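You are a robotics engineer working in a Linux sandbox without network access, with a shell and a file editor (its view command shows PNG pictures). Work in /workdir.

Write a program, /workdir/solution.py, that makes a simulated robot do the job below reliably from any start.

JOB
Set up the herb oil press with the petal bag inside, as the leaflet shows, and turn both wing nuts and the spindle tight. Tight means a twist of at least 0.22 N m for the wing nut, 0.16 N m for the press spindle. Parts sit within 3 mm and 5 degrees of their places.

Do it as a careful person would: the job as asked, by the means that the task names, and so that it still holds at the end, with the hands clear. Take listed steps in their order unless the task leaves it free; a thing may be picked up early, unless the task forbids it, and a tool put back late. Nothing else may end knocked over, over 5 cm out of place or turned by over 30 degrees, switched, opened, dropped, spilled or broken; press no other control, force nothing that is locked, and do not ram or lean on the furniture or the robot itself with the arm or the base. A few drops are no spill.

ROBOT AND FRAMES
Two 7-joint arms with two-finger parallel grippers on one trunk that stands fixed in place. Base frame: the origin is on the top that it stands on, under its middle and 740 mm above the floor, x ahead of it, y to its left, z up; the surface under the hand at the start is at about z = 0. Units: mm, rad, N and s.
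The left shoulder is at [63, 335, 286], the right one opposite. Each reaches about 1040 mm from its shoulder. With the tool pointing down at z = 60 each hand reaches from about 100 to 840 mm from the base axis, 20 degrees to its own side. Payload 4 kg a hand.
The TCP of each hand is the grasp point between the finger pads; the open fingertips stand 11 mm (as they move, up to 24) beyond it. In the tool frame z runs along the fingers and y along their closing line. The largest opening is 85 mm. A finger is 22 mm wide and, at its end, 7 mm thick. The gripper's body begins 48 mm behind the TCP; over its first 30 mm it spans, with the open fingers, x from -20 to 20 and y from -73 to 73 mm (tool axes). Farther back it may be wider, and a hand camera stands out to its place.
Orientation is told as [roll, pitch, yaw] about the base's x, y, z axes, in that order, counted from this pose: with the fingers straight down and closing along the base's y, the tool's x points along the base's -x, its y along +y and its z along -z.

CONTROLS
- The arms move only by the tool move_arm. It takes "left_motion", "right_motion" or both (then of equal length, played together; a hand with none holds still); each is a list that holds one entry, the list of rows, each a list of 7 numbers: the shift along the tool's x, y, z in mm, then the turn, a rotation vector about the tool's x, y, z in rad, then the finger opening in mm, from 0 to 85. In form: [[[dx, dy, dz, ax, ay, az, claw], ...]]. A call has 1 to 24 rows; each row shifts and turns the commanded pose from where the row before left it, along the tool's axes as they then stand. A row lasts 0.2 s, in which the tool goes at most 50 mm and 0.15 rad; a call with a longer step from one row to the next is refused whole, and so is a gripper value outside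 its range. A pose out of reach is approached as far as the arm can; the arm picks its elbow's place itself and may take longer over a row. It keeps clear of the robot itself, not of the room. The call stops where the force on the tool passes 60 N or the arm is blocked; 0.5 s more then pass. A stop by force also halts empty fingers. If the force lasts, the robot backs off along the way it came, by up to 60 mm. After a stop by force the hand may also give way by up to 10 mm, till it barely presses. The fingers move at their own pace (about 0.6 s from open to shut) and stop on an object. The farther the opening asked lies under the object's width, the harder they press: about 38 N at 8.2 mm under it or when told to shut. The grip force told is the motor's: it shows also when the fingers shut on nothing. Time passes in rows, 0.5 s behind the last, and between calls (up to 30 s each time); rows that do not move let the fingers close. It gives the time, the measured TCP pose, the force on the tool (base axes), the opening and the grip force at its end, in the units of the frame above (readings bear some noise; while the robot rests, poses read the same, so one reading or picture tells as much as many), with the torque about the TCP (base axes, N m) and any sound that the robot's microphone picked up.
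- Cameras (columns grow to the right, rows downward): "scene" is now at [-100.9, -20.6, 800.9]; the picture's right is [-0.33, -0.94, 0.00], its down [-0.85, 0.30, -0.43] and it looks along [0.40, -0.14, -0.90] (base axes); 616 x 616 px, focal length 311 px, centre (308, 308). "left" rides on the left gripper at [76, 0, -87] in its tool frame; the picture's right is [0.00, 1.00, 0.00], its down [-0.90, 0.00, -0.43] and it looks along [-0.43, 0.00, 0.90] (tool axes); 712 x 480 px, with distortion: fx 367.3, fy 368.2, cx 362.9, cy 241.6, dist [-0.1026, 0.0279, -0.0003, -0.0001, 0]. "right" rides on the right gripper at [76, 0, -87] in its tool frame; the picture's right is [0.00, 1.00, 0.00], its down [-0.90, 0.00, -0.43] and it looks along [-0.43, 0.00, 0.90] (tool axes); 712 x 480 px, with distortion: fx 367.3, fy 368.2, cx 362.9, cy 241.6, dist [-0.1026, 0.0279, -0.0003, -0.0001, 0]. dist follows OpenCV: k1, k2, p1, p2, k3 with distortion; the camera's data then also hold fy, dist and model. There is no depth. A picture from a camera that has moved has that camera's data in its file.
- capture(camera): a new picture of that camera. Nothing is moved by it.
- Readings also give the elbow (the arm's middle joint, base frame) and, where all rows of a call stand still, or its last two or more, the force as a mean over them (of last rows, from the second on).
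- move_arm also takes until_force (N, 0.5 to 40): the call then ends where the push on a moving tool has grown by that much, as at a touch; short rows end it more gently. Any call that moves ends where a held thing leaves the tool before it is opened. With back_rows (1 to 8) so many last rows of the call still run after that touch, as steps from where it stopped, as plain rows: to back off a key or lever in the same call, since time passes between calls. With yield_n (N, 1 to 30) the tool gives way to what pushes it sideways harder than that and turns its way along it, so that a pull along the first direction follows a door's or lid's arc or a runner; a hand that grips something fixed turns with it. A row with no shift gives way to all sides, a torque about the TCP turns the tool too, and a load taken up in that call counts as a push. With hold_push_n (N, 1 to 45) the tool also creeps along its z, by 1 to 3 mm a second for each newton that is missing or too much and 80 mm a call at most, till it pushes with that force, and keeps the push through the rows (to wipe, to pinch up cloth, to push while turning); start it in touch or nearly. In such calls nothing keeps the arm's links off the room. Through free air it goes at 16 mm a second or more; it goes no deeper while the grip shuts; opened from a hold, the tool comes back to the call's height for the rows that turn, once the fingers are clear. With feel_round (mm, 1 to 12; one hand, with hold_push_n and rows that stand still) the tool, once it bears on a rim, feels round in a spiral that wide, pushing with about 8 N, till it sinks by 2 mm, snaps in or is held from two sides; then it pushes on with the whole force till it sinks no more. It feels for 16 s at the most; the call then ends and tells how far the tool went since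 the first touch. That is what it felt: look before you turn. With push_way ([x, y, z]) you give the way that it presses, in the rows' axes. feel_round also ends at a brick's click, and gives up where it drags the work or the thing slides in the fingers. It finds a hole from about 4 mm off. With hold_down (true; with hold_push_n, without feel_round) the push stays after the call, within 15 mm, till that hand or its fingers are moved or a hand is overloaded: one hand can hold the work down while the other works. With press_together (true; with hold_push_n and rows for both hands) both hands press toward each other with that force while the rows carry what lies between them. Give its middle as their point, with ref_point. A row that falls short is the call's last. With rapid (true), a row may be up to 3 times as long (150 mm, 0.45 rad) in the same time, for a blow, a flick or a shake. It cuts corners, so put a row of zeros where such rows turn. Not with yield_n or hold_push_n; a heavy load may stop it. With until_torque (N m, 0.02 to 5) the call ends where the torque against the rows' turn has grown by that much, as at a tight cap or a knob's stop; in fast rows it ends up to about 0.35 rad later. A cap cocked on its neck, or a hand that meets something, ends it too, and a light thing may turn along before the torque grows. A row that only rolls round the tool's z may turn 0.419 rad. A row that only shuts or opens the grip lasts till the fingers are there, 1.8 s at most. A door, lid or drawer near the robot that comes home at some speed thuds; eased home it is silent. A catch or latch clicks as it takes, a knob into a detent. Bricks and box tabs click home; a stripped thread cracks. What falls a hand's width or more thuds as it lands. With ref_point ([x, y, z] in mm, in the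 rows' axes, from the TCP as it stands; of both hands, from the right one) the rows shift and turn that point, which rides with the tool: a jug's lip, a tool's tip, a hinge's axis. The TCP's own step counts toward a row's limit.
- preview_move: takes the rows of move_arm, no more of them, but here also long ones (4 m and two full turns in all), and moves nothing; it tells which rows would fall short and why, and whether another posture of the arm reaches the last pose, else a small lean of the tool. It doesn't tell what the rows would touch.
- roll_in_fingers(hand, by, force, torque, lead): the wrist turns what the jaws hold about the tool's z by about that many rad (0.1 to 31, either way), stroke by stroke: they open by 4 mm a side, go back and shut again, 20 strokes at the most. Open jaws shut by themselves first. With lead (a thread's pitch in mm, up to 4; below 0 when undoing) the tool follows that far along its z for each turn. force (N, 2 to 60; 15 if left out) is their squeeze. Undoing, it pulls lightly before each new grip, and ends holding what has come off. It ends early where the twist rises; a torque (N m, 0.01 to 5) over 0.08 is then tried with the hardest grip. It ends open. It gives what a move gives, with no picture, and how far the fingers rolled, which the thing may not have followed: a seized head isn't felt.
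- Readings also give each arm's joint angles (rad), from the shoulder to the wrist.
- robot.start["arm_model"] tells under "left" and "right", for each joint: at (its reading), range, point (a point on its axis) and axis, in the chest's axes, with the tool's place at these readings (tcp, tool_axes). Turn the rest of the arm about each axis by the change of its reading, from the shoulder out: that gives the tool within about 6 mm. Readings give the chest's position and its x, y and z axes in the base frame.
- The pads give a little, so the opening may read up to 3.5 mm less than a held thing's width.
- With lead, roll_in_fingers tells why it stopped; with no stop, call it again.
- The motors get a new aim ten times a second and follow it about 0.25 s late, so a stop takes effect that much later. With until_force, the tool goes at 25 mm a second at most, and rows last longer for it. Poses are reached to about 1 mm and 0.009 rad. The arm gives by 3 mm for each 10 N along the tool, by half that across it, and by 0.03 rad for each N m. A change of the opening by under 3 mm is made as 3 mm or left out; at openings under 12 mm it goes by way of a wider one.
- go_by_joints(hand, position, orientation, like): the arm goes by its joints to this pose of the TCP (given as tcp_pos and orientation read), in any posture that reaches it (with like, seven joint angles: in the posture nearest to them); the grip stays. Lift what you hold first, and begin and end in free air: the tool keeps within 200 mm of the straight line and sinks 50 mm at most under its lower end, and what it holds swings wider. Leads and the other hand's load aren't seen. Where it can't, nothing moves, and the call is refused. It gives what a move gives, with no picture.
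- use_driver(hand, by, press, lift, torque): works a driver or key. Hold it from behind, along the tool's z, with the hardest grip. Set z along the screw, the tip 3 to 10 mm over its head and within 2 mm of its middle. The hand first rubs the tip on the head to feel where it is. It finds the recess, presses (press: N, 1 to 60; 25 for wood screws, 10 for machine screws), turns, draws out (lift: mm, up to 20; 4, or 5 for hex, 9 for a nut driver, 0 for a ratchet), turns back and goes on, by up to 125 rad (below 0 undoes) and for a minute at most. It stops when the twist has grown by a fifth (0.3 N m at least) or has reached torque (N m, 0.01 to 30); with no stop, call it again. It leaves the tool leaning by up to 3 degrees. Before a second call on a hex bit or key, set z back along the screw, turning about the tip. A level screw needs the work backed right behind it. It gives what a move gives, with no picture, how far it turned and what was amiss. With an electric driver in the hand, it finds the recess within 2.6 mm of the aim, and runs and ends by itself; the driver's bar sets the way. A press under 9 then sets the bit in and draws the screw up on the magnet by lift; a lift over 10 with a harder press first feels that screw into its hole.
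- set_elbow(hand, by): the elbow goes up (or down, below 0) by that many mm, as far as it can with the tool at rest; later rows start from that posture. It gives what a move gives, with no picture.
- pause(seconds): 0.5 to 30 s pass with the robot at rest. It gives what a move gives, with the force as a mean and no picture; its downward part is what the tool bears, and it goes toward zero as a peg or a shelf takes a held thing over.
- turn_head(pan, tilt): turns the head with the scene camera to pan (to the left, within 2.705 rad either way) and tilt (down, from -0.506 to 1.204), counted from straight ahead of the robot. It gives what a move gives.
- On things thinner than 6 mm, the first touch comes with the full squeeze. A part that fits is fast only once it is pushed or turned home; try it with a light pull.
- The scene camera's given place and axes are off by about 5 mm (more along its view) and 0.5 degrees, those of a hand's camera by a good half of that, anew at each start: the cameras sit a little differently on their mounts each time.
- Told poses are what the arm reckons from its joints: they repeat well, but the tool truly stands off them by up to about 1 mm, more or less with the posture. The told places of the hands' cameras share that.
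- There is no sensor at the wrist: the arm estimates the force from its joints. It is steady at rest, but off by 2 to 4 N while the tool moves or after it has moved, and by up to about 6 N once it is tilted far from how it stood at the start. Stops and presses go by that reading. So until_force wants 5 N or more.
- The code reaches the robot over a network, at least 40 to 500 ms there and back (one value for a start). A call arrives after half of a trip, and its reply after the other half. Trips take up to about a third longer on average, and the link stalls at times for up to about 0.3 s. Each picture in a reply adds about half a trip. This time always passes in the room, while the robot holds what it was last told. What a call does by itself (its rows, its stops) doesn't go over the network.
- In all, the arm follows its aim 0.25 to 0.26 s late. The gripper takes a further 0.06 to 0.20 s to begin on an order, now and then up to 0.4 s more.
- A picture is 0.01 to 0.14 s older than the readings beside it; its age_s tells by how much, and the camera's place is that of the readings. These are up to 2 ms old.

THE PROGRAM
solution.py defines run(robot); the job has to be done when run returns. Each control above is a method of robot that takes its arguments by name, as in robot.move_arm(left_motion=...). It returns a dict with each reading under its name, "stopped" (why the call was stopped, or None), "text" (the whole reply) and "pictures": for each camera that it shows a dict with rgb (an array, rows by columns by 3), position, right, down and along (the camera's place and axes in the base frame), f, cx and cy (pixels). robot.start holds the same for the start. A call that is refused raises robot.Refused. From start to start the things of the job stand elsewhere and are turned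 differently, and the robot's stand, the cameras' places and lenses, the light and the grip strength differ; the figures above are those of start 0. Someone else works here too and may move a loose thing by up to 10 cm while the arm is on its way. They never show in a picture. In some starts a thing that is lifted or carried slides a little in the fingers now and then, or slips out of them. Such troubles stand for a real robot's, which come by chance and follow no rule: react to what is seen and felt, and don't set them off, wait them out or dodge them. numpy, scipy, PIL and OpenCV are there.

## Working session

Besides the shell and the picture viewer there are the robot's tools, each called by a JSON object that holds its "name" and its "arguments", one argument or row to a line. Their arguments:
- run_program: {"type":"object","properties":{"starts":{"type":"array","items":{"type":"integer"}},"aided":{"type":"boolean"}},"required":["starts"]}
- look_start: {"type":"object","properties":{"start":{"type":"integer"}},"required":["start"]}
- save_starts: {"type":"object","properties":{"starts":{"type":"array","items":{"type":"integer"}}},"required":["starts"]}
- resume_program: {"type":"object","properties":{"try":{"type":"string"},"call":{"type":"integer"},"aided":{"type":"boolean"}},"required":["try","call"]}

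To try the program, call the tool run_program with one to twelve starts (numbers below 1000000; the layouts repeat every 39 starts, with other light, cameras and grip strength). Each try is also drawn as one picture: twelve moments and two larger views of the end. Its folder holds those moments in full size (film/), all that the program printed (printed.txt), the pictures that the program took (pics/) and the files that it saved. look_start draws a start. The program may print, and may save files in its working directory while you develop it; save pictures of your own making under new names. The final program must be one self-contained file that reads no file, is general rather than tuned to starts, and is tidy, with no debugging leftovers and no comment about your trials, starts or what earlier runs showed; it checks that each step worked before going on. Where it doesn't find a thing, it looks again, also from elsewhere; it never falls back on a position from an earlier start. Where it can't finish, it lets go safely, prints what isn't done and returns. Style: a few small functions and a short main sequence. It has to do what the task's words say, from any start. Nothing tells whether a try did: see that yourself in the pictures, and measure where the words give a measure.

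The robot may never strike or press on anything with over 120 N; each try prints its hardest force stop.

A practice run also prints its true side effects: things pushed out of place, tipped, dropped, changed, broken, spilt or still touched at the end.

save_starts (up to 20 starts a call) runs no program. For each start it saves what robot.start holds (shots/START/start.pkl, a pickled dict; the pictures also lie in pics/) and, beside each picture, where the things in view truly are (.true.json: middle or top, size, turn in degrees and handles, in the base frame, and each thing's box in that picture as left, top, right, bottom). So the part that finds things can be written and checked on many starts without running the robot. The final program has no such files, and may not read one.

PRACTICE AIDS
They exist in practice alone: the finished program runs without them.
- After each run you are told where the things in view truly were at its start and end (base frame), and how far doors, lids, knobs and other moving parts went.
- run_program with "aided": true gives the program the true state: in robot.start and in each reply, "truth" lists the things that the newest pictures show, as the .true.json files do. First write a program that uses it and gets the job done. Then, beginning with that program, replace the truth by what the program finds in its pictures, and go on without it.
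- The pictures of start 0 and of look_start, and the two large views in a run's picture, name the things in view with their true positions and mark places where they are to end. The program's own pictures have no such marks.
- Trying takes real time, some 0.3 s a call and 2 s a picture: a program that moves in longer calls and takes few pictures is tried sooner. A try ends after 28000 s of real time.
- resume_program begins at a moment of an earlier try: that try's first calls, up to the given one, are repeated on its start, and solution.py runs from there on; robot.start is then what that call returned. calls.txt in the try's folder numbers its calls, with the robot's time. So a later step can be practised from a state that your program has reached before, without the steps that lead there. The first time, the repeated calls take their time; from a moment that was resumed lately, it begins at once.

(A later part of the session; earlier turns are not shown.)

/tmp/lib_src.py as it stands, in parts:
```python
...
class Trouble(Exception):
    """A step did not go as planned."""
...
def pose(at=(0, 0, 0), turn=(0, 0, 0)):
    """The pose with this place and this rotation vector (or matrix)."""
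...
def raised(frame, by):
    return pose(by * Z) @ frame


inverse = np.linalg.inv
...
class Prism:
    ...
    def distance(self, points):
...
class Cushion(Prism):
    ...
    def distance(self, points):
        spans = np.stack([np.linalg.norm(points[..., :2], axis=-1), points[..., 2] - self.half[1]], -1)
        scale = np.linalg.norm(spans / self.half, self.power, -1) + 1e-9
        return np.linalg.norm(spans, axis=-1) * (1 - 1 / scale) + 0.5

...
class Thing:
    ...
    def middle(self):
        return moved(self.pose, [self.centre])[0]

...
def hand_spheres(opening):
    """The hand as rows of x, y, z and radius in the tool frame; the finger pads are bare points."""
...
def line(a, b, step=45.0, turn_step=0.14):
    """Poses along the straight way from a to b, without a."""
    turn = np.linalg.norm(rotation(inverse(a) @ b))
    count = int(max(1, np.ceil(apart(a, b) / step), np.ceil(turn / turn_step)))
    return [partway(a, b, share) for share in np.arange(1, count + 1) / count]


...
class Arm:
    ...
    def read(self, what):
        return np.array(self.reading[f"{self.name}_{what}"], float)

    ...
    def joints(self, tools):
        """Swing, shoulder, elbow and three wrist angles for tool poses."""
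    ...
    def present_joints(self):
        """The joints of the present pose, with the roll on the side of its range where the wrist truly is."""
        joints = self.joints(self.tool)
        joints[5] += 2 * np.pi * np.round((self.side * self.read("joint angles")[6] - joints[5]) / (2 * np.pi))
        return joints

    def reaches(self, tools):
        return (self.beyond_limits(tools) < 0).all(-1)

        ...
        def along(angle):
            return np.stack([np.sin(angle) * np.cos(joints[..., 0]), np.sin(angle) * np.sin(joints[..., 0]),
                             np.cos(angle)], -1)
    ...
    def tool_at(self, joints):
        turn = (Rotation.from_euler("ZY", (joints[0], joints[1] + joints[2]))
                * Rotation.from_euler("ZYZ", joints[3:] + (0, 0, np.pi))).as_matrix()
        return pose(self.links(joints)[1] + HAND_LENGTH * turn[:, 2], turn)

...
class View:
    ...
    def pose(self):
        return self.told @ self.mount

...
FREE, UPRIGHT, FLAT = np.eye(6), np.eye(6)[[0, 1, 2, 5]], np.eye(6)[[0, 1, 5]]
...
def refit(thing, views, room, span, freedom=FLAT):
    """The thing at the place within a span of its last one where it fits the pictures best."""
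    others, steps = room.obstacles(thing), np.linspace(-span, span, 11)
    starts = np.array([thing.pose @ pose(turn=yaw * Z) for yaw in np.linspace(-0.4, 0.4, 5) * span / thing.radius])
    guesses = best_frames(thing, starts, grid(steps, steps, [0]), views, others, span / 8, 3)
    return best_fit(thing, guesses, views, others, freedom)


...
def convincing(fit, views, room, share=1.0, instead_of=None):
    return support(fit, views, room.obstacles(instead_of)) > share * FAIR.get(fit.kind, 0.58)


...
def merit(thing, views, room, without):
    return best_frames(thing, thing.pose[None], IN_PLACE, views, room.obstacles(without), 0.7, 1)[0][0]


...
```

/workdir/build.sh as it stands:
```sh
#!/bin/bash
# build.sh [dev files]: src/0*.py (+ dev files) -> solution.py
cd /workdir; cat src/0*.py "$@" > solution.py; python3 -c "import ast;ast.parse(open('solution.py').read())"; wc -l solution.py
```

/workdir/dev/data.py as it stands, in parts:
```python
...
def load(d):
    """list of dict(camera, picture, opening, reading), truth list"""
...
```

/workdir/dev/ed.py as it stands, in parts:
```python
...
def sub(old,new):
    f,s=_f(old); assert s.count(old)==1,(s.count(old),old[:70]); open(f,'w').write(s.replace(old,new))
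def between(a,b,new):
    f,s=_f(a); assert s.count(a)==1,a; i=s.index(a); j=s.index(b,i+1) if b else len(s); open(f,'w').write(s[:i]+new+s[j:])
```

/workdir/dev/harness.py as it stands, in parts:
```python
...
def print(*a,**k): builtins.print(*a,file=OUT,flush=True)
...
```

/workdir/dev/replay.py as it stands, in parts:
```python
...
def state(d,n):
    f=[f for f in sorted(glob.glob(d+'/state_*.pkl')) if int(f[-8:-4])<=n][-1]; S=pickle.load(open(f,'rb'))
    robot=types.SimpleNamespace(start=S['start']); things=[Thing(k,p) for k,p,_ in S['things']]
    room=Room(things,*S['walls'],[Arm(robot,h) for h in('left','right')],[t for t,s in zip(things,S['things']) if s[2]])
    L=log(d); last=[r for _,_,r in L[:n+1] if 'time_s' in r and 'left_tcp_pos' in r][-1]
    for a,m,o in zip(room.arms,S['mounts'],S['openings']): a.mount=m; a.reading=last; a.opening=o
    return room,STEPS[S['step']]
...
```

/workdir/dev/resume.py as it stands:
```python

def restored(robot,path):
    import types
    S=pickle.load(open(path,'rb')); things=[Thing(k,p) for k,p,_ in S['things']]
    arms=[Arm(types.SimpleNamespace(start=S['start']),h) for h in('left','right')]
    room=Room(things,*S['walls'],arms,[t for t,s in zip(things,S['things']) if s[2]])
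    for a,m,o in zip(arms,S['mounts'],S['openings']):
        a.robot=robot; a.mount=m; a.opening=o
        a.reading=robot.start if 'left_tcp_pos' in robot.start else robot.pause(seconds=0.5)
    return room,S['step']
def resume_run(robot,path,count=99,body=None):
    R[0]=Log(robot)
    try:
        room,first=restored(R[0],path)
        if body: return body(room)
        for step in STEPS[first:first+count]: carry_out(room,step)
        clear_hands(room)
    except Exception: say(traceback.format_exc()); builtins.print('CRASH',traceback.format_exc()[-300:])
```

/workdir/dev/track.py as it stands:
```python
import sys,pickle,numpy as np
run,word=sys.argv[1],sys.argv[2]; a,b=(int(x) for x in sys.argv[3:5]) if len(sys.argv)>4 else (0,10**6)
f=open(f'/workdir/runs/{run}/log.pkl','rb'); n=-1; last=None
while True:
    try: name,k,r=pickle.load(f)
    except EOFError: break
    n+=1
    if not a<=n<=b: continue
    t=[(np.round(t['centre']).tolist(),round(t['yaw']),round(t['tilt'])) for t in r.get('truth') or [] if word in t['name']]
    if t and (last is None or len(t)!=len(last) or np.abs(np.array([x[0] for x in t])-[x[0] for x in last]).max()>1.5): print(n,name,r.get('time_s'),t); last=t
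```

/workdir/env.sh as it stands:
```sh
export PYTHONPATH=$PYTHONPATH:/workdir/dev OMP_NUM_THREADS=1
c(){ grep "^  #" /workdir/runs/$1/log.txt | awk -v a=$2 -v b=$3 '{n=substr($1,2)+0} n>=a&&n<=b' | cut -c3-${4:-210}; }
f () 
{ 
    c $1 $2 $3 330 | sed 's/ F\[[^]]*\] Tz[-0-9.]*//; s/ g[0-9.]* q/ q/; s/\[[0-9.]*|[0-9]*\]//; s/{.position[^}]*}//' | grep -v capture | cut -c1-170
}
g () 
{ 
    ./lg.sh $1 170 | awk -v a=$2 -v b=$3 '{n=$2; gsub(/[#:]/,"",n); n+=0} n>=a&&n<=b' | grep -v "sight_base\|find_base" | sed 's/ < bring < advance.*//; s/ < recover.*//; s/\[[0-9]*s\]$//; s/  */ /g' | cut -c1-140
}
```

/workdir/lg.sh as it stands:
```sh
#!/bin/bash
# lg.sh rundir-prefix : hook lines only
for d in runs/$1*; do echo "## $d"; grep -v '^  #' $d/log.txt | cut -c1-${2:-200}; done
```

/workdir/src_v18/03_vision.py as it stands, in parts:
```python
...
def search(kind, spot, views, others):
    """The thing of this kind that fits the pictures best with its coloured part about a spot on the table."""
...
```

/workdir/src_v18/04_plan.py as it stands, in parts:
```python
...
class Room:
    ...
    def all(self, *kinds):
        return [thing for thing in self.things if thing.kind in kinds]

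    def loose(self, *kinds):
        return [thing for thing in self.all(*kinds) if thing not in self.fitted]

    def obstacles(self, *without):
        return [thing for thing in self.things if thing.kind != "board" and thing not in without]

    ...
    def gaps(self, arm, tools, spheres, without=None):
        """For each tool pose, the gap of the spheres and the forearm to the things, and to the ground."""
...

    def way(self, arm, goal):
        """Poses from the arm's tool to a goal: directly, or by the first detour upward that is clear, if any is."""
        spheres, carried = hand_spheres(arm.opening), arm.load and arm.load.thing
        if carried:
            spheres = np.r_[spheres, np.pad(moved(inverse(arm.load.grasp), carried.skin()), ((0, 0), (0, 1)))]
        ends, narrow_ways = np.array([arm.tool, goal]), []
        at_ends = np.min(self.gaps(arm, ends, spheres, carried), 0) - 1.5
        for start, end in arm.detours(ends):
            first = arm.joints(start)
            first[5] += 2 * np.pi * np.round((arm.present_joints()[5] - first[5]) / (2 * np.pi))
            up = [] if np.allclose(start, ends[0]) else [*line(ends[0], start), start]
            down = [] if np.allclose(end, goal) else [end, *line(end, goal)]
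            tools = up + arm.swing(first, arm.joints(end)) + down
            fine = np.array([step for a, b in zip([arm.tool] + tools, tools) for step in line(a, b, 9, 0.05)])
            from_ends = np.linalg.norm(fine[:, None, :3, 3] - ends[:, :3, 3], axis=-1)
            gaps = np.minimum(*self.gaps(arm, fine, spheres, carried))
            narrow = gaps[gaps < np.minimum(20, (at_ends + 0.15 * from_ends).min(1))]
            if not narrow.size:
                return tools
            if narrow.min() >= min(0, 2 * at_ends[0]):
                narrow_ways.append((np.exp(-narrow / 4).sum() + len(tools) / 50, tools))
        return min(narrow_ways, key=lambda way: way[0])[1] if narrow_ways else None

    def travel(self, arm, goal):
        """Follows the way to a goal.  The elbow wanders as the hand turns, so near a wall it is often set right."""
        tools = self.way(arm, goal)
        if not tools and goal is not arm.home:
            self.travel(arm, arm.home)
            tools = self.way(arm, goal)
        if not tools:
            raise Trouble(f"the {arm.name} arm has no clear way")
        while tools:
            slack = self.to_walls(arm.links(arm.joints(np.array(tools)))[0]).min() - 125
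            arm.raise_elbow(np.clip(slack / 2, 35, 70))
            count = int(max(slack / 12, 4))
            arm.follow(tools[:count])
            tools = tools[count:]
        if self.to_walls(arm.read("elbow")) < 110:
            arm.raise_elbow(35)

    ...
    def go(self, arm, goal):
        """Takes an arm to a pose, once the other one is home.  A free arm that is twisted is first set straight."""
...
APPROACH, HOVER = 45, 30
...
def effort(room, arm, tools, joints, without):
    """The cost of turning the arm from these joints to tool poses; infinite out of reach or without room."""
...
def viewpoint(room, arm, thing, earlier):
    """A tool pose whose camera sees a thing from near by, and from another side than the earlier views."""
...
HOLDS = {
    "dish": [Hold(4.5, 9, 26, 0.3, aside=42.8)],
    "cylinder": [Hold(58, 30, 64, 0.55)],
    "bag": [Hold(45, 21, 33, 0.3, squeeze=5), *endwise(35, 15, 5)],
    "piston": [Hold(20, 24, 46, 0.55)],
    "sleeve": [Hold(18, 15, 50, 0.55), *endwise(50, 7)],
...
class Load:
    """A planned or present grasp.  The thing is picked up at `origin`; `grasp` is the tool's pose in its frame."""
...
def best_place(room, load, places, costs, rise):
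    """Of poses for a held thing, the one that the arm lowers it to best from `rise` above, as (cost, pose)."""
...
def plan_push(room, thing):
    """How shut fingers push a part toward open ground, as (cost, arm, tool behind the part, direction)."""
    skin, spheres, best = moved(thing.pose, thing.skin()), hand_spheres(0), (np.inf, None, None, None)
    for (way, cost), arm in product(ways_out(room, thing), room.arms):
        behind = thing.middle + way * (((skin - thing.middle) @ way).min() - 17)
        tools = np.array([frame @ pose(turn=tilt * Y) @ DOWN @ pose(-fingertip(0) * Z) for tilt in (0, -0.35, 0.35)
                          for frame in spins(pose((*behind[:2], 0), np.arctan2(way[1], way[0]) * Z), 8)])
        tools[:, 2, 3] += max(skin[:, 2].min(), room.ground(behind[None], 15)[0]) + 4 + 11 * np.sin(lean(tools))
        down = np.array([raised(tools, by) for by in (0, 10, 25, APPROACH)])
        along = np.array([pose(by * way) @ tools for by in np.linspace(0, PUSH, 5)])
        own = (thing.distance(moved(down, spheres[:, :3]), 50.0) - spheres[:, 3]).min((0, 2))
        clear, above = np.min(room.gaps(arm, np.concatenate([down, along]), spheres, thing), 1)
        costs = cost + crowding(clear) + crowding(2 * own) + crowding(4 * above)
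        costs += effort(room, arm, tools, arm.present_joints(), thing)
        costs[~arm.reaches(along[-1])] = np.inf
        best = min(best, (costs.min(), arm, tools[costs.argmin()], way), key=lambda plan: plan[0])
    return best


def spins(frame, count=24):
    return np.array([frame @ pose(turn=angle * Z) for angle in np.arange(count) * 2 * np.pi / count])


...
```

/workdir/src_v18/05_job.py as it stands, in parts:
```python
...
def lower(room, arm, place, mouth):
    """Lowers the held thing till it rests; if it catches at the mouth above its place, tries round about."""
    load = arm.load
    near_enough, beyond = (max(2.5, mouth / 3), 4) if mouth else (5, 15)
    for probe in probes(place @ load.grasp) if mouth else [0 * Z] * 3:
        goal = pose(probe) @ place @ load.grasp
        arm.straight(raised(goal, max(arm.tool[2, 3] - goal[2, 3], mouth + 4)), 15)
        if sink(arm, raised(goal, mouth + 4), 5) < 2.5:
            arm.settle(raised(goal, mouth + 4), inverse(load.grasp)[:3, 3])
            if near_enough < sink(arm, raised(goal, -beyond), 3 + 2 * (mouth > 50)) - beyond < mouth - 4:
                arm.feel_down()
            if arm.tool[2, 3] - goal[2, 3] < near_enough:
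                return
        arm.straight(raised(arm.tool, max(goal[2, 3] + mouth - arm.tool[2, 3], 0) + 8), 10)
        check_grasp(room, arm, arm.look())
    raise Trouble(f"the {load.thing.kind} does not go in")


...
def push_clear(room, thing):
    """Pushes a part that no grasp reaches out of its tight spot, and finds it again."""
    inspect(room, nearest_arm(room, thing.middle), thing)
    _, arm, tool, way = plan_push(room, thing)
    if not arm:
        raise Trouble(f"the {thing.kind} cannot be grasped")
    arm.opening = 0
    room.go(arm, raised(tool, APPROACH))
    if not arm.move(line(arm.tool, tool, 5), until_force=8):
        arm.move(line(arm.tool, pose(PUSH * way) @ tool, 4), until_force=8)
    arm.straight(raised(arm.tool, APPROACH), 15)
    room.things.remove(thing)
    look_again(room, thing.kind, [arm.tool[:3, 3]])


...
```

```bash
cd /workdir && . ./env.sh && sed -n '/^def support/,/^def clearly_better/p;/^def resting/,$p' src/03_vision.py | head -215; cat > /tmp/z.py <<'E'
import re,glob,numpy as np,collections
num=r'\[\s*(-?[\d.]+)\s+(-?[\d.]+)\s+(-?[\d.]+)\s*\]'
o=collections.defaultdict(list)
for d in sorted(glob.glob('runs/0[45][0-9]_start*')):
    if int(d[5:8])<44: continue
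    try: L=open(d+'/log.txt').read().split('\n')
    except: continue
    k=None
    for l in L:
        if l.startswith('next_move') and len(l.split())>4: k=l.split()[2] if l.split()[3]=='fit' else None
        if k and l.startswith('lower'): o[k].append(float(re.search('off '+num,l).group(3)))
for k,v in o.items(): print(k,len(v),np.percentile(v,[0,50,90,100]).round(1),np.sort(v)[-5:])
E
python /tmp/z.py
```

```text
def support(thing, views, others=()):
    """The share of the thing's visible edges that the pictures show where the model has them."""
    found, length = edge_support(thing, thing.pose[None], IN_PLACE, views, others, 0.7)
    return float(found[0, 0] / length[0, 0])


def best_fit(thing, guesses, views, others=(), freedom=FREE):
    """The thing at that one of the rated guesses which fits best once refined."""
    fits = np.array([refine(thing, frame, views, others, freedom) for _, frame in guesses])
    return thing.at(best_frames(thing, fits, IN_PLACE, views, others, 0.7, 1)[0][1])


def calibrate(views, base):
    """Finds how a hand's camera truly sits on its mount, and where the base is, from views of it all round."""
    marks = np.vstack([base.corners[:4], *(base.prisms[tip].corners[-1] for tip in (-1, -4))])      # plate and posts
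    shifts = grid(*[np.arange(-33, 34, 3)] * 2, [0])
    for _ in range(2):
        starts = np.array([base.pose @ pose(z * Z, yaw * Z) for z in (-8, 0, 8) for yaw in (-0.05, 0, 0.05)])
        fits = [best_fit(base, best_frames(base, starts, shifts, [view], (), 1.5, 3), [view]) for view in views]
        seen = [(view.told, inverse(view.pose) @ fit.pose) for view, fit in zip(views, fits)
                if support(fit, [view]) > 0.72]
        if len(seen) < 3:
            return False

        def unpacked(x):
            return pose(x[:3], x[3:6] / 100), base.pose @ pose((*x[6:8], 0), x[8] / 100 * Z)

        def misses(x):
            mount, frame = unpacked(x)
            apart_by = [moved(told @ mount @ local, marks) - moved(frame, marks) for told, local in seen]
            return np.r_[np.ravel(apart_by), 0.05 * x[:3], 0.5 * x[3:6]]

        result = least_squares(misses, np.zeros(9), loss="soft_l1")
        views[0].mount[:], base.pose = unpacked(result.x)
        if len(seen) == len(views) and np.abs(result.fun[:-6]).max() < 2:
            break
    return np.abs(result.fun[:-6]).max() < 3


LEANING, LYING = [(0.33, 0)], [(1.2, 0), (1.57, 0)]
ATTITUDES = {                                           # how things come to rest: tilt, and spin about their own axis
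    "dish": [(0, 0), *LEANING],
    "cylinder": [(0, 0), *LEANING, *LYING],
    "bag": [(0, 0), *LEANING, *LYING],
    "piston": [(0, 0), *LEANING, (1.6, 0), (1.95, 0)],
    "sleeve": [(0, 0), *LYING],
    "crossbar": [(0, 0), (0.15, 0), (0.3, 0), (0.35, np.pi / 2), (1.57, np.pi / 2)],
    "nut": [(0, 0), (np.pi, 0),
            *((tilt, np.pi / 2 + roll) for tilt in (1.2, 1.57, 1.9) for roll in (-0.9, -0.3, 0.3, 0.9, 1.57))],
    "spindle": [(0, 0), (1.15, 0), (1.33, 0), (1.55, 0), (np.pi, 0)],
}


def search(kind, spot, views, others):
    """The thing of this kind that fits the pictures best with its coloured part about a spot on the table."""
    thing, guesses = Thing(kind, pose()), []
    steps = 3 * (np.arange(-8, 9) if kind == "cylinder" else np.arange(-5, 6))
    shifts = grid(steps, steps, (0, BOARD_TOP, 17)[:2 + (kind == "crossbar")])
    marked = np.vstack([prism.corners for prism in thing.prisms if prism.colour]).mean(0)
    for tilt, spin in ATTITUDES[kind]:
        count = 1 if np.sin(tilt) < 0.01 and thing.round else int(np.clip(thing.radius, 24, 72))
        turns = Rotation.from_euler("ZYZ", grid(np.arange(count) * 2 * np.pi / count, [tilt], [spin])).as_matrix()
        frames = np.array([pose((*(spot[:2] - (turn @ marked)[:2]), -(thing.corners @ turn[2]).min()), turn)
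                           for turn in turns])
        guesses += best_frames(thing, frames, shifts, views, others, 1.8, 2)
    guesses = sorted(guesses, key=lambda guess: -guess[0])[:10]
    for _ in range(int(thing.radius / 22)):
        frames = np.array([frame for _, frame in guesses])
        guesses = best_frames(thing, frames, grid(steps, steps, [0]), views, others, 1.8, 10)
    return best_fit(thing, guesses[:6], views, others)


def likely_spots(kind, views, room):
    """Places on the table where the views agree on the kind's colour, or on detail that no known thing explains."""
    model = Thing(kind, pose())
    colour = next(prism.colour for prism in model.prisms if prism.colour)
    axes = np.arange(60, room.back, 4), np.arange(room.right, room.left, 4), (18, 35, 75)
    points, sums = grid(*axes).reshape(len(axes[0]), -1, 3), 0
    for view in views:
        unknown = view.uncovered(room)
        cue = view.coloured(colour) + cv2.blur(view.edginess.max(0) / np.float32(255), (5, 5))
        sums = sums + view.sample(np.dstack([cue * unknown, unknown]), view.project(points))
    sums = sums.reshape(len(axes[0]), -1, 3, 2)
    blur = min(model.radius, 50) / 10
    rating = ndimage.gaussian_filter(sums[..., 0] / (sums[..., 1] + 1), (blur, blur, 0)).max(2)
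    peaks = np.argwhere(rating == ndimage.maximum_filter(rating, 7))
    peaks = sorted(peaks, key=lambda peak: -rating[tuple(peak)])[:7]
    return [(rating[i, j], np.array([axes[0][i], axes[1][j], 20.0])) for i, j in peaks]


def best_rectangles(top_view, size, count=1):
    """The poses of rectangles inside which a top view of the table is high, and around which it is low."""
    reach = int(np.hypot(*size) / 8) + 8
    cells, ratings = 4 * grid(*[np.arange(-reach, reach + 1)] * 2), []
    yaws = np.arange(-np.pi / 2, np.pi / 2, 0.05)
    for yaw in yaws:
        beyond = (np.abs(cells @ pose(turn=yaw * Z)[:2, :2]) - np.divide(size, 2)).max(1).reshape(2 * reach + 1, -1)
        inside, around = (beyond < 0) & (beyond > -40), (beyond > 0) & (beyond < 20)
        ratings.append(cv2.filter2D(top_view, -1, inside / inside.sum() - around / around.sum()))
    ratings, found = np.array(ratings), []
    for _ in range(count):
        turn, i, j = np.unravel_index(ratings.argmax(), ratings.shape)
        found.append(pose(TOP_VIEW[i, j], yaws[turn] * Z))
        ratings[:, np.linalg.norm(TOP_VIEW - TOP_VIEW[i, j], axis=-1) < min(size)] = -np.inf
    return found


TOP_VIEW = grid(np.arange(0, 900, 4), np.arange(-900, 900, 4), [5]).reshape(225, 450, 3)


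def read_scene(view):
    """The table's edges, the press base, the boards and the leaflet, from a picture of the head's camera."""
    wood, board, green = (view.sample(view.coloured(colour), view.project(TOP_VIEW)) * view.shows(TOP_VIEW)
                          for colour in ("wood", "board", "green"))
    patches = ndimage.label(ndimage.binary_opening(wood > 0.5, iterations=2))[0]
    table = TOP_VIEW[np.bincount(patches.ravel())[patches] * (patches > 0) > 1200]
    (_, right, _), (back, left, _) = np.percentile(table, (0.3, 99.7), axis=0)
    things = [Thing("base", raised(best_rectangles(green, (180, 120))[0], -5))]
    things += [Thing("board", raised(frame, -5)) for frame in best_rectangles(board - wood, (270, 240), 2)]
    leaflet, steps = Thing("leaflet", pose()), np.arange(-15, 16, 6)
    places = grid(np.arange(back - 85, 380, -36), np.arange(right + 200, left - 200, 36), (-0.1, 0, 0.1))
    frames = np.array([pose((x, y, 0), yaw * Z) for x, y, yaw in places])
    guesses = best_frames(leaflet, frames, grid(steps, steps, [0]), [view], (), 5, 4)
    return Room([*things, best_fit(leaflet, guesses, [view], (), FLAT)], back, right, left)


def find_walls(views, room):
    """Moves each wall to a little inside the line near it at which close pictures show the table's wood ending."""
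    offsets, found = np.arange(-50, 51, 2), []
    for way, far, along in ((X, room.back, np.outer(np.arange(room.right + 60, room.left - 60, 10), Y)),
                            *((side * Y, side * far, np.outer(np.arange(0, room.back - 60, 10), X))
                              for side, far in ((-1, room.right), (1, room.left)))):
        lines = along[:, None] + np.outer(far + offsets, way)
        colours = [view.sample(view.smooth, view.project(lines))[view.shows(lines, room.obstacles()).all(1)]
                   for view in views]
        tones = np.log(np.vstack(colours) + 12)
        steps = np.linalg.norm(tones[:, 2:] - tones[:, :-2], axis=-1)
        found.append(far - 10 + (offsets[1 + np.median(steps, 0).argmax()] if len(steps) > 8 else -15))
    room.back, room.right, room.left = found[0], -found[1], found[2]


def nearest_views(views, spot, room, count=3):
    """The views that show a spot best."""
    around = spot + 20 * np.array([X, -X, Y, -Y])
    shown = [view for view in views if view.shows(around, room.all("column", "leaflet")).all()]
    shown.sort(key=lambda view: np.linalg.norm(view.eye - spot) + 3 * np.linalg.norm((view.eye - spot)[:2]))
    return shown[:count]


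def refit(thing, views, room, span, freedom=FLAT):
    """The thing at the place within a span of its last one where it fits the pictures best."""
    others, steps = room.obstacles(thing), np.linspace(-span, span, 11)
    starts = np.array([thing.pose @ pose(turn=yaw * Z) for yaw in np.linspace(-0.4, 0.4, 5) * span / thing.radius])
    guesses = best_frames(thing, starts, grid(steps, steps, [0]), views, others, span / 8, 3)
    return best_fit(thing, guesses, views, others, freedom)


def find_fixtures(views, room):
    """Fits the boards and the leaflet closely, and finds the board that bears the spindle's holder and the pegs."""
    room.things = [thing for thing in room.things if thing.kind not in ("pegs", "holder")]
    for thing in room.all("board", "leaflet"):
        fits = [refit(thing, views, room, span) for span in (15, 40)]
        thing.pose = max(fits, key=lambda fit: merit(fit, views, room, thing)).pose
    frames = np.array([board.pose @ pose(turn=yaw * Z) for board in room.all("board") for yaw in (0, np.pi)])
    frame = best_frames(Thing("pegs", pose()), frames, IN_PLACE, views, room.obstacles(), 1.5, 1)[0][1]
    room.things += [Thing("pegs", frame), Thing("holder", frame @ HOLDER)]


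PARTS = {"crossbar": 1, "dish": 1, "piston": 1, "bag": 1, "nut": 2, "cylinder": 1, "spindle": 1, "sleeve": 2}
FAIR = {"bag": 0.5, "spindle": 0.52, "sleeve": 0.66}      # the least support of a true fit, where it isn't 0.58


def convincing(fit, views, room, share=1.0, instead_of=None):
    return support(fit, views, room.obstacles(instead_of)) > share * FAIR.get(fit.kind, 0.58)


def identify(room, views):
    """Adds to the room those of the missing parts that the pictures show."""
    for kind, count in PARTS.items():
        for _ in range(count - len(room.all(kind))):
            fits = []
            for rating, spot in likely_spots(kind, views, room):
                near = nearest_views(views, spot, room)
                thing = near and search(kind, spot, near, room.obstacles())
                if thing and convincing(thing, near, room) and distance(room.obstacles(), thing.middle[None])[0] > 0:
                    fits.append((support(thing, near, room.obstacles()) + 0.3 * rating, thing))
                    if convincing(thing, near, room, 1.22):
                        break
            room.things += [thing for _, thing in sorted(fits, key=lambda fit: fit[0])[-1:]]


def merit(thing, views, room, without):
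    return best_frames(thing, thing.pose[None], IN_PLACE, views, room.obstacles(without), 0.7, 1)[0][0]


def clearly_better(fit, rival, view, others):
dish 57 [-2.5 -0.3  0.7  1.9] [0.8 0.8 1.2 1.7 1.9]
cylinder 65 [-3.6  0.   0.5  0.9] [0.5 0.5 0.7 0.8 0.9]
bag 56 [-5.3 -4.1 -3.5 -3.2] [-3.4 -3.4 -3.4 -3.3 -3.2]
piston 68 [-3.4 -0.5  0.3  7.3] [1.  1.6 1.9 2.9 7.3]
sleeve 100 [-2.3 -0.6  0.1 19.4] [ 0.6  0.8  1.3  1.4 19.4]
crossbar 49 [-1.2 -0.1  3.5  7.9] [5.2 5.3 6.6 6.8 7.9]
nut 97 [-3.7  0.6  1.2  2.8] [1.6 2.  2.  2.1 2.8]
spindle 49 [-1.7 -0.1  1.6  2.5] [1.8 1.9 1.9 2.4 2.5]
```

```bash
cd /workdir && . ./env.sh && sed -n '/^def clearly_better/,$p' src/03_vision.py
```

```text
def clearly_better(fit, rival, view, others):
    """Whether a picture speaks so clearly for one fit against another that chance does not explain it."""
    found, length = np.ravel(edge_support(fit, fit.pose[None], IN_PLACE, [view], others, 0.7))
    rival_found, rival_length = np.ravel(edge_support(rival, rival.pose[None], IN_PLACE, [view], others, 0.7))
    return (found / length > max(rival_found / rival_length + 0.03, 0.5)
            and 0.72 * evidence(found, length) > evidence(rival_found, rival_length))


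def fit_closely(thing, views, room):
    """The pose at which a part fits close pictures best; quite upright, if it is nearly so."""
    others = room.obstacles(thing)
    marked = moved(thing.pose, np.vstack([prism.corners for prism in thing.prisms if prism.colour])).mean(0)
    fits = [refit(thing, views, room, 6, FREE), search(thing.kind, marked, views, others)]
    best = max(fits, key=lambda fit: merit(fit, views, room, thing))
    frame = turned_over(best) if thing.kind in REVERSIBLE and best.pose[2, 2] < 0 else best.pose
    if frame[2, 2] > 0.93:
        erect = pose(best.middle, yaw_of(frame) * Z) @ pose(-thing.centre)
        erect = thing.at(refine(thing, erect, views, others, UPRIGHT))
        if thing.kind == "spindle" or merit(erect, views, room, thing) > 0.9 * merit(best, views, room, thing):
            return erect.pose
    return frame
```

```bash
cd /workdir && . ./env.sh && python - <<'E'
from ed import *
sub('''    fits = [refit(thing, views, room, 6, FREE), search(thing.kind, marked, views, others)]
    best = max(fits, key=lambda fit: merit(fit, views, room, thing))
''','''    near, anew = refit(thing, views, room, 6, FREE), search(thing.kind, marked, views, others)
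    best = max([near, anew] if has_room(anew, others) else [near], key=lambda fit: merit(fit, views, room, thing))
''')
sub('''convincing(thing, near, room) and distance(room.obstacles(), thing.middle[None])[0] > 0:''','''convincing(thing, near, room) and has_room(thing, room.obstacles()):''')
sub('''def identify(room, views):''','''def has_room(fit, others):
    return distance(others, fit.middle[None])[0] > 0


def identify(room, views):''')
sub('''    near_enough, beyond = (max(2.5, mouth / 3), 4) if mouth else (5, 15)
''','''    near_enough, beyond = (max(1.7 if load.thing.kind == "spindle" else 2.5, mouth / 3), 4) if mouth else (5, 15)
''')
sub('''np.arctan2(way[1], way[0]) * Z), 8)])''','''np.arctan2(way[1], way[0]) * Z), 16)])''')
sub('''        costs += effort(room, arm, tools, arm.present_joints(), thing)
        costs[~arm.reaches(along[-1])]''','''        costs += effort(room, arm, tools, arm.present_joints(), thing) + 4 * room.tried[arm, "push"]
        costs[~arm.reaches(along[-1])]''')
sub('''    arm.opening = 0
    room.go(arm, raised(tool, APPROACH))''','''    room.tried[arm, "push"] += 1
    arm.opening = 0
    room.go(arm, raised(tool, APPROACH))''')
sub('''    def way(self, arm, goal):
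        """Poses from the arm's tool to a goal: directly, or by the first detour upward that is clear, if any is."""''',
'''    def way(self, arm, origin, roll, goal):
        """Poses from a pose, with its wrist's roll, to a goal: directly or by a detour upward; None if none is clear."""''')
sub('''np.array([arm.tool, goal]), []''','''np.array([origin, goal]), []''')
sub('''np.round((arm.present_joints()[5] - first[5]) / (2 * np.pi))''','''np.round((roll - first[5]) / (2 * np.pi))''')
sub('''zip([arm.tool] + tools, tools) for step in line(a, b, 9, 0.05)''','''zip([origin] + tools, tools) for step in line(a, b, 9, 0.05)''')
sub('''    def travel(self, arm, goal):''','''    def route(self, arm, goal):
        """The arm's way to a goal: in one swing if that is clear, else by a stop with the hand drawn in."""
        here, there = arm.present_joints(), arm.joints(goal)
        direct = self.way(arm, arm.tool, here[5], goal)
        if direct:
            return direct
        for swing, (shoulder, elbow) in product(np.linspace(there[0], here[0], 3), ((0.2, 1.6), (-0.1, 1.7))):
            stop = arm.tool_at(np.array([swing, shoulder, elbow, 0, np.pi - shoulder - elbow, there[5]]))
            legs = self.way(arm, arm.tool, here[5], stop), self.way(arm, stop, there[5], goal)
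            if all(legs):
                return legs[0] + legs[1]
        raise Trouble(f"the {arm.name} arm has no clear way")

    def travel(self, arm, goal):''')
between('''        tools = self.way(arm, goal)
        if not tools and''','''        while tools:''','''        tools = self.route(arm, goal)
''')
E
sed -i 's/Poses from a pose, with its wrist.s roll, to a goal: directly or by a detour upward; None if none is clear./Poses from an origin, with its wrist'"'"'s roll, to a goal: directly or by a detour upward, if one is clear./' src/04_plan.py; awk 'length>120' src/0*.py; head -20 dev/lib.py | cut -c1-160; cat > /tmp/w.py <<'E'
from replay import *
import time
np.set_printoptions(precision=1,suppress=True,linewidth=200)
def show(room,arm,goal):
    t=time.time()
    try: r=room.route(arm,goal); print(len(r),'direct' if room.way(arm,arm.tool,arm.present_joints()[5],goal) else 'via',np.array(r)[::max(1,len(r)//6),:3,3].round().tolist(),f'{time.time()-t:.1f}s')
    except Trouble as e: print(e,f'{time.time()-t:.1f}s')
d='runs/051_start7028'
room,step=state(d,742); th=room.loose('nut')[0]
for k in range(2):
    c,arm,tool,way=plan_push(room,th); print(c,arm.name,tool[:3,3],way); arm.opening=0; show(room,arm,raised(tool,APPROACH)); room.tried[arm,'push']+=3
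room,step=state(d,558); arm=room.arms[0]; th=room.loose('spindle')[0]; arm.opening=85
g=viewpoint(room,arm,th,[]); print(g[:3,3],room.gaps(arm,g[None],hand_spheres(85))); show(room,arm,g)
room,step=state('runs/049_start7003',426)
arm=room.arms[1]; th=room.loose('crossbar')[0]; th.pose=pose(np.array([347,-546,59.])-th.middle)@th.pose; arm.opening=20
arm.load=Load(arm,th,HOLDS['crossbar'][3],th.pose,inverse(th.pose)@arm.tool,31.5)
cost,place=best_place(room,arm.load,spins(pose((480,176,0))),0,HOVER); show(room,arm,raised(place@arm.load.grasp,HOVER))
E
python /tmp/w.py
```

```text
"""dev: the program's sources as a module, plus drawing"""
import glob,sys,time
sys.path.insert(0,'/workdir/dev')
exec(compile(''.join(open(f).read() for f in sorted(glob.glob('/workdir/src/0*.py'))),'/tmp/lib_src.py','exec'))
open('/tmp/lib_src.py','w').write(''.join(open(f).read() for f in sorted(glob.glob('/workdir/src/0*.py'))))
from data import load,surveys,log
np.set_printoptions(precision=2,suppress=True,linewidth=200); cv2.setNumThreads(1)
def tool_of(r,h): return pose(r[h+'_tcp_pos'],Rotation.from_euler('xyz',r[h+'_orientation']).as_matrix())@DOWN
def views_of(shots,mounts):
    return [View(s['picture'],mounts.get(s['camera']),None if s['camera']=='scene' else hand_model(tool_of(s['reading'],s['camera']),s['reading'][s['camera']+'_
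def draw(view,things,focus=None,size=300,others=(),label='',half=None):
    if focus is None: s=1; c=view.size/2; W,H=view.size
    else:
        c=view.project(focus.middle); h=half or np.linalg.norm(view.slopes(focus.middle),2)*focus.radius*1.15; s=size/2/h; W=H=size
    M=np.array([[s,0,W/2-s*c[0]],[0,s,H/2-s*c[1]]]); im=cv2.warpAffine(view.smooth[...,::-1].copy(),M,(int(W),int(H)),flags=cv2.INTER_CUBIC)
    im=(255*(np.clip(im,0,255)/255.)**.75).astype('u1')
    for t in things:
        P,n,w=seen_edges(t,t.pose[None],view,[o for o in others if o is not t])
        for p in view.project(P[w>0])@M[:,:2].T+M[:,2]: cv2.circle(im,(int(p[0]*4),int(p[1]*4)),3,(255,0,255),-1,cv2.LINE_AA,2)
    cv2.putText(im,label,(2,12),0,.42,(0,0,0),3);cv2.putText(im,label,(2,12),0,.42,(0,255,255),1)
16.329473739166776 right [ 417.5 -341.8   37.2] [0. 1. 0.]
24 direct [[461.0, -337.0, 436.0], [471.0, -339.0, 380.0], [471.0, -340.0, 323.0], [462.0, -341.0, 268.0], [444.0, -341.0, 216.0], [418.0, -342.0, 170.0]] 0.1s
20.86065523725133 left [ 411.6 -335.9   39.5] [0. 1. 0.]
21 via [[462.0, 292.0, 438.0], [432.0, 172.0, 402.0], [363.0, 70.0, 365.0], [264.0, -3.0, 329.0], [269.0, -91.0, 289.0], [329.0, -193.0, 229.0], [382.0, -284.0, 149.0]] 3.4s
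[ 400.9 -286.9  102.3] (array([20.7]), array([72.1]))
22 via [[462.0, 292.0, 437.0], [431.0, 170.0, 401.0], [360.0, 66.0, 365.0], [257.0, -7.0, 329.0], [263.0, -86.0, 291.0], [327.0, -177.0, 237.0], [384.0, -261.0, 167.0], [401.0, -287.0, 102.0]] 3.3s
34 via [[348.0, -550.0, 123.0], [348.0, -550.0, 290.0], [426.0, -392.0, 297.0], [420.0, -209.0, 306.0], [324.0, -47.0, 315.0], [401.0, 93.0, 279.0], [475.0, 174.0, 187.0]] 7.0s
```

```bash
cd /workdir && . ./env.sh && ls runs/051_start7028/state_06* runs/051_start7028/state_05*; cat > /tmp/r1.py <<'E'
def run(robot): resume_run(robot,'/workdir/runs/051_start7028/state_0556.pkl')
E
./build.sh dev/hooks.py dev/resume.py /tmp/r1.py; sed -n 555,558p runs/051_start7028/calls.txt | cut -c1-80
```

```text
runs/051_start7028/state_0502.pkl
runs/051_start7028/state_0556.pkl
runs/051_start7028/state_0584.pkl
runs/051_start7028/state_0615.pkl
runs/051_start7028/state_0643.pkl
runs/051_start7028/state_0675.pkl
runs/051_start7028/state_0699.pkl
2058 solution.py
555 1108.0 s move_arm
556 1108.3 s capture
557 1138.6 s move_arm
558 1140.9 s move_arm
```

{"name": "resume_program", "arguments": {
  "try": "051_start7028",
  "call": 556,
  "aided": true
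}}

```text
start 7028: the program ran to its end; ended at 2171 s after 411 calls; force stops 0; side effects: none; picture: runs/052_start7028/film.png
truly, at the start (base frame, mm): press base middle [238.0, -148.0, 70.0], turned -90.0 degrees; drip dish middle [184.0, 115.0, 22.0], turned -94.0 degrees; perforated cylinder middle [201.0, 214.0, 41.0], turned -94.0 degrees; petal bag middle [336.0, 86.0, 27.0], turned 123.0 degrees; wooden piston middle [319.0, 258.0, 32.0], turned -24.0 degrees; crossbar middle [273.0, -508.0, 24.0], turned 0.0 degrees; spacer sleeve middle [324.0, -448.0, 34.0], turned -94.0 degrees; spacer sleeve middle [305.0, -577.0, 9.0], turned -2.0 degrees; wing nut middle [253.0, -460.0, 18.0], turned -111.0 degrees; press spindle middle [423.0, -296.0, 24.0], turned -2.0 degrees; press leaflet middle [528.0, -148.0, 133.0], turned -90.0 degrees; screw board middle [273.0, -428.0, 19.0], turned -90.0 degrees; dish board middle [246.0, 150.0, 5.0], turned -94.0 degrees
truly, at the end (base frame, mm): press base middle [238.0, -148.0, 70.0], turned -90.0 degrees; drip dish middle [239.0, -148.0, 25.0], turned -49.0 degrees; perforated cylinder middle [239.0, -148.0, 48.0], turned -35.0 degrees; wooden piston middle [239.0, -147.0, 81.0], turned -80.0 degrees; crossbar middle [238.0, -149.0, 117.0], turned 90.0 degrees; spacer sleeve middle [238.0, -218.0, 85.0], turned -44.0 degrees; spacer sleeve middle [239.0, -78.0, 85.0], turned 128.0 degrees; wing nut middle [238.0, -218.0, 136.0], turned -94.0 degrees; wing nut middle [238.0, -78.0, 136.0], turned -128.0 degrees; press spindle middle [238.0, -149.0, 147.0], turned 156.0 degrees; desk fan plug middle [636.0, 560.0, 290.0], turned -90.0 degrees; desk fan cord middle [371.0, 603.0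, 171.0]; press leaflet middle [530.0, -148.0, 133.0], turned -89.0 degrees
```

```bash
cd /workdir && . ./env.sh; g 052_start7028 0 420 | grep -v "check_grasp\|lower\|twist" | cut -c1-140; grep -c "leant on" runs/052*/log.txt; python dev/track.py 052_start7028 leaflet | cut -c1-90;  python dev/track.py 051_start7028 leaflet | cut -c1-90; uptime
```

```text
## runs/052_start7028
next_move #0 spindle shift 39 left w19/35 tilt 15>24 to [290. 45. 14.] 
inspect #9 spindle [ 423. -297. 25.] err[ 0.8 -1.1 -0.5] t93/94 moved 3.0 sup 0.68 
pick #16 op 18.5 [ 423. -297. 71.] err[ 1.1 -0.7 1.6] t95/94 
next_move #25 none 
inspect #35 nut [ 418. -306. 11.] err[ 0.7 -0.4 0.1] t143/143 moved 3.1 sup 0.74 
plan_push #35 nut 17 ('right', array([ 417.7, -341.3, 37.2]), np.float64(0.0), array([0., 1., 0.])) 
look_again #66 spi[300 82 24] nut[ 425 -271 8] 
next_move #66 none 
inspect #71 nut [ 425. -271. 8.] err[ 0.8 -0.4 -0.2] t117/118 moved 0.1 sup 0.75 
plan_push #71 nut 21 ('right', array([ 419. , -227.9, 30.5]), np.float64(20.0), array([-0., -1., 0.])) 
look_again #100 spi[300 82 24] nut[ 426 -317 11] 
next_move #100 none 
inspect #106 nut [ 425. -316. 8.] err[ 0.8 1.3 -0. ] t118/120 moved 2.9 sup 0.64 
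plan_push #106 nut 22 ('left', array([ 416.6, -276.6, 30.5]), np.float64(20.0), array([-0., -1., 0.])) 
look_again #148 spi[300 82 24] nut[ 426 -359 7] 
next_move #148 none 
inspect #153 nut [ 426. -358. 8.] err[ 0.6 -0.5 -0.3] t120/121 moved 1.3 sup 0.72 
plan_push #153 nut 19 ('left', array([ 419.8, -314.8, 30.5]), np.float64(20.0), array([-0., -1., 0.])) 
look_again #190 spi[300 82 24] nut[ 426 -391 8] 
next_move #190 none 
inspect #196 nut [ 426. -391. 8.] err[ 0.5 -0.4 -0.6] t89/90 moved 0.2 sup 0.81 
plan_push #196 nut 9 ('right', array([ 411.5, -365.8, 39.5]), np.float64(20.0), array([ 0.4, -0.9, 0. ])) 
look_again #226 spi[300 82 24] nut[ 430 -426 9] 
next_move #226 nut shift 41 right w41.5/57.5 tilt 3>0 to [ 444. -448. 9.] 
inspect #232 nut [ 430. -427. 9.] err[ 1.2 -0.7 -0.1] t90/90 moved 0.5 sup 0.89 
next_move #232 nut shift 37 right w41.5/57.5 tilt 0>0 to [ 444. -448. 9.] 
pick #239 op 41.2 [ 430. -427. 54.] err[ 0.5 -0.4 0.8] t90/90 
next_move #248 nut stand 23 right w41.5/57.5 tilt 45>45 to [ 450. -458. 0.] 
inspect #255 nut [ 450. -456. 9.] err[ 0.7 0.7 -0.2] t91/90 moved 0.9 sup 0.81 
next_move #255 nut stand 24 right w41.5/57.5 tilt 46>45 to [ 450. -458. 0.] 
pick #266 op 42.0 [ 449. -457. 53.] err[ 0.4 -0. -0.6] t91/90 
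next_move #280 nut fit 5 right w18/34 tilt 0>0 to [239. -78. 131.] 
inspect #285 nut [ 451. -458. 11.] err[ 0.6 -0.3 -0.9] t0/0 moved 1.5 sup 0.81 
next_move #285 nut fit 4 right w18/34 tilt 0>0 to [239. -78. 131.] 
pick #291 op 18.1 [ 450. -459. 57.] err[ 0. 0.2 -0.1] t0/0 
confirm #302 [239. -78. 143.] err[ 1.1 -0.4 -0.3] t0/0 local [-0.6 0.2 0. ] 
turn_nut #342 calls 35 
confirm #344 [238. -78. 136.] err[ 0.5 -0.2 -0.4] t0/0 local [-0.6 -0.4 0. ] 
carry_out #344 ==== nut done t=1937.1 real=1066 
next_move #344 spindle stand 17 right w45/61 tilt 27>45 to [ 359. -387. 9.] 
inspect #348 holder [ 358.5 -387.9 22.9] t0 moved 0.5 sup 0.86 
inspect #353 spindle [302. 81. 24.] err[ 0.9 -0.9 -1.2] t74/75 moved 2.0 sup 0.75 
next_move #353 spindle stand 17 right w45/61 tilt 29>45 to [ 359. -388. 9.] 
pick #362 op 45.1 [301. 81. 69.] err[-0.1 -0.4 -0.6] t74/75 
next_move #373 spindle fit 3 right w45/61 tilt 0>0 to [ 239. -149. 120.] 
inspect #379 spindle [ 359. -388. 49.] err[ 0.2 -0.2 -1.7] t0/0 moved 1.8 sup 0.84 
next_move #379 spindle fit 2 right w45/61 tilt 0>0 to [ 239. -149. 120.] 
pick #386 op 45.6 [ 359. -388. 94.] err[ 0.6 0.7 -1.2] t0/0 
confirm #397 [ 239. -148. 161.] err[ 1. 0.8 -0.9] t0/0 local [-0.1 -0. 0. ] 
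turn_spindle #402 calls 2 
confirm #404 [ 238. -148. 145.] err[ 0.2 0.8 -1.8] t0/0 local [-0.1 -0.9 0. ] 
carry_out #404 ==== spindle done t=2161.5 real=1564 
0
0 start 1108.3 [([529.0, -148.0, 133.0], -90, 0)]
0 start 0.0 [([528.0, -148.0, 133.0], -90, 0)]
 14:08:38 up 20:23,  0 users,  load average: 0.08, 0.07, 0.12
```

```bash
cd /workdir && . ./env.sh && ./build.sh && cp -r src src_v19 && cp solution.py final_v19.py && awk 'length>120' solution.py; python - <<'E'
import ast,re,collections
s=open('solution.py').read(); t=ast.parse(s)
words=collections.Counter(re.findall(r'[A-Za-z_]\w*',s))
names=[n.name for n in ast.walk(t) if isinstance(n,(ast.FunctionDef,ast.ClassDef))]
names+=[x.id for n in t.body if isinstance(n,ast.Assign) for tg in n.targets for x in ast.walk(tg) if isinstance(x,ast.Name)]
names+=[a.asname or a.name for n in t.body if isinstance(n,(ast.Import,ast.ImportFrom)) for a in n.names]
print('unused',[n for n in names if words[n]<2])
E
grep -n -i "truth\|trial\|debug\|open(\|pickle\|print(\|start [0-9]\|earlier run" solution.py; sed -n 1,28p solution.py
```

```text
1982 solution.py
unused ['run']
1978:        print("The press is set up; both wing nuts and the spindle are tight.")
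1980:        print(f"Stopped because {trouble}. Not done: {'; '.join(step.name for step in open_steps)}.")
"""Sets up the herb oil press as its leaflet shows, then turns both wing nuts and the spindle tight.

Every thing is a small solid model.  The models are fitted to the cameras' pictures, and grasps and
paths are planned among them.  Units are mm, rad, N and N m; a pose is a 4 x 4 matrix in the base frame.
"""
from collections import Counter
from contextlib import suppress
from dataclasses import dataclass, field, replace
from functools import cached_property
from itertools import product

import cv2
import numpy as np
from scipy import ndimage
from scipy.optimize import least_squares
from scipy.spatial.transform import Rotation

X, Y, Z = np.eye(3)


class Trouble(Exception):
    """A step did not go as planned."""


SETBACKS = Trouble, ValueError, IndexError      # the last two are how a fit or a plan fails that has nothing to go on


# ---------------------------------------------------------------- poses
```

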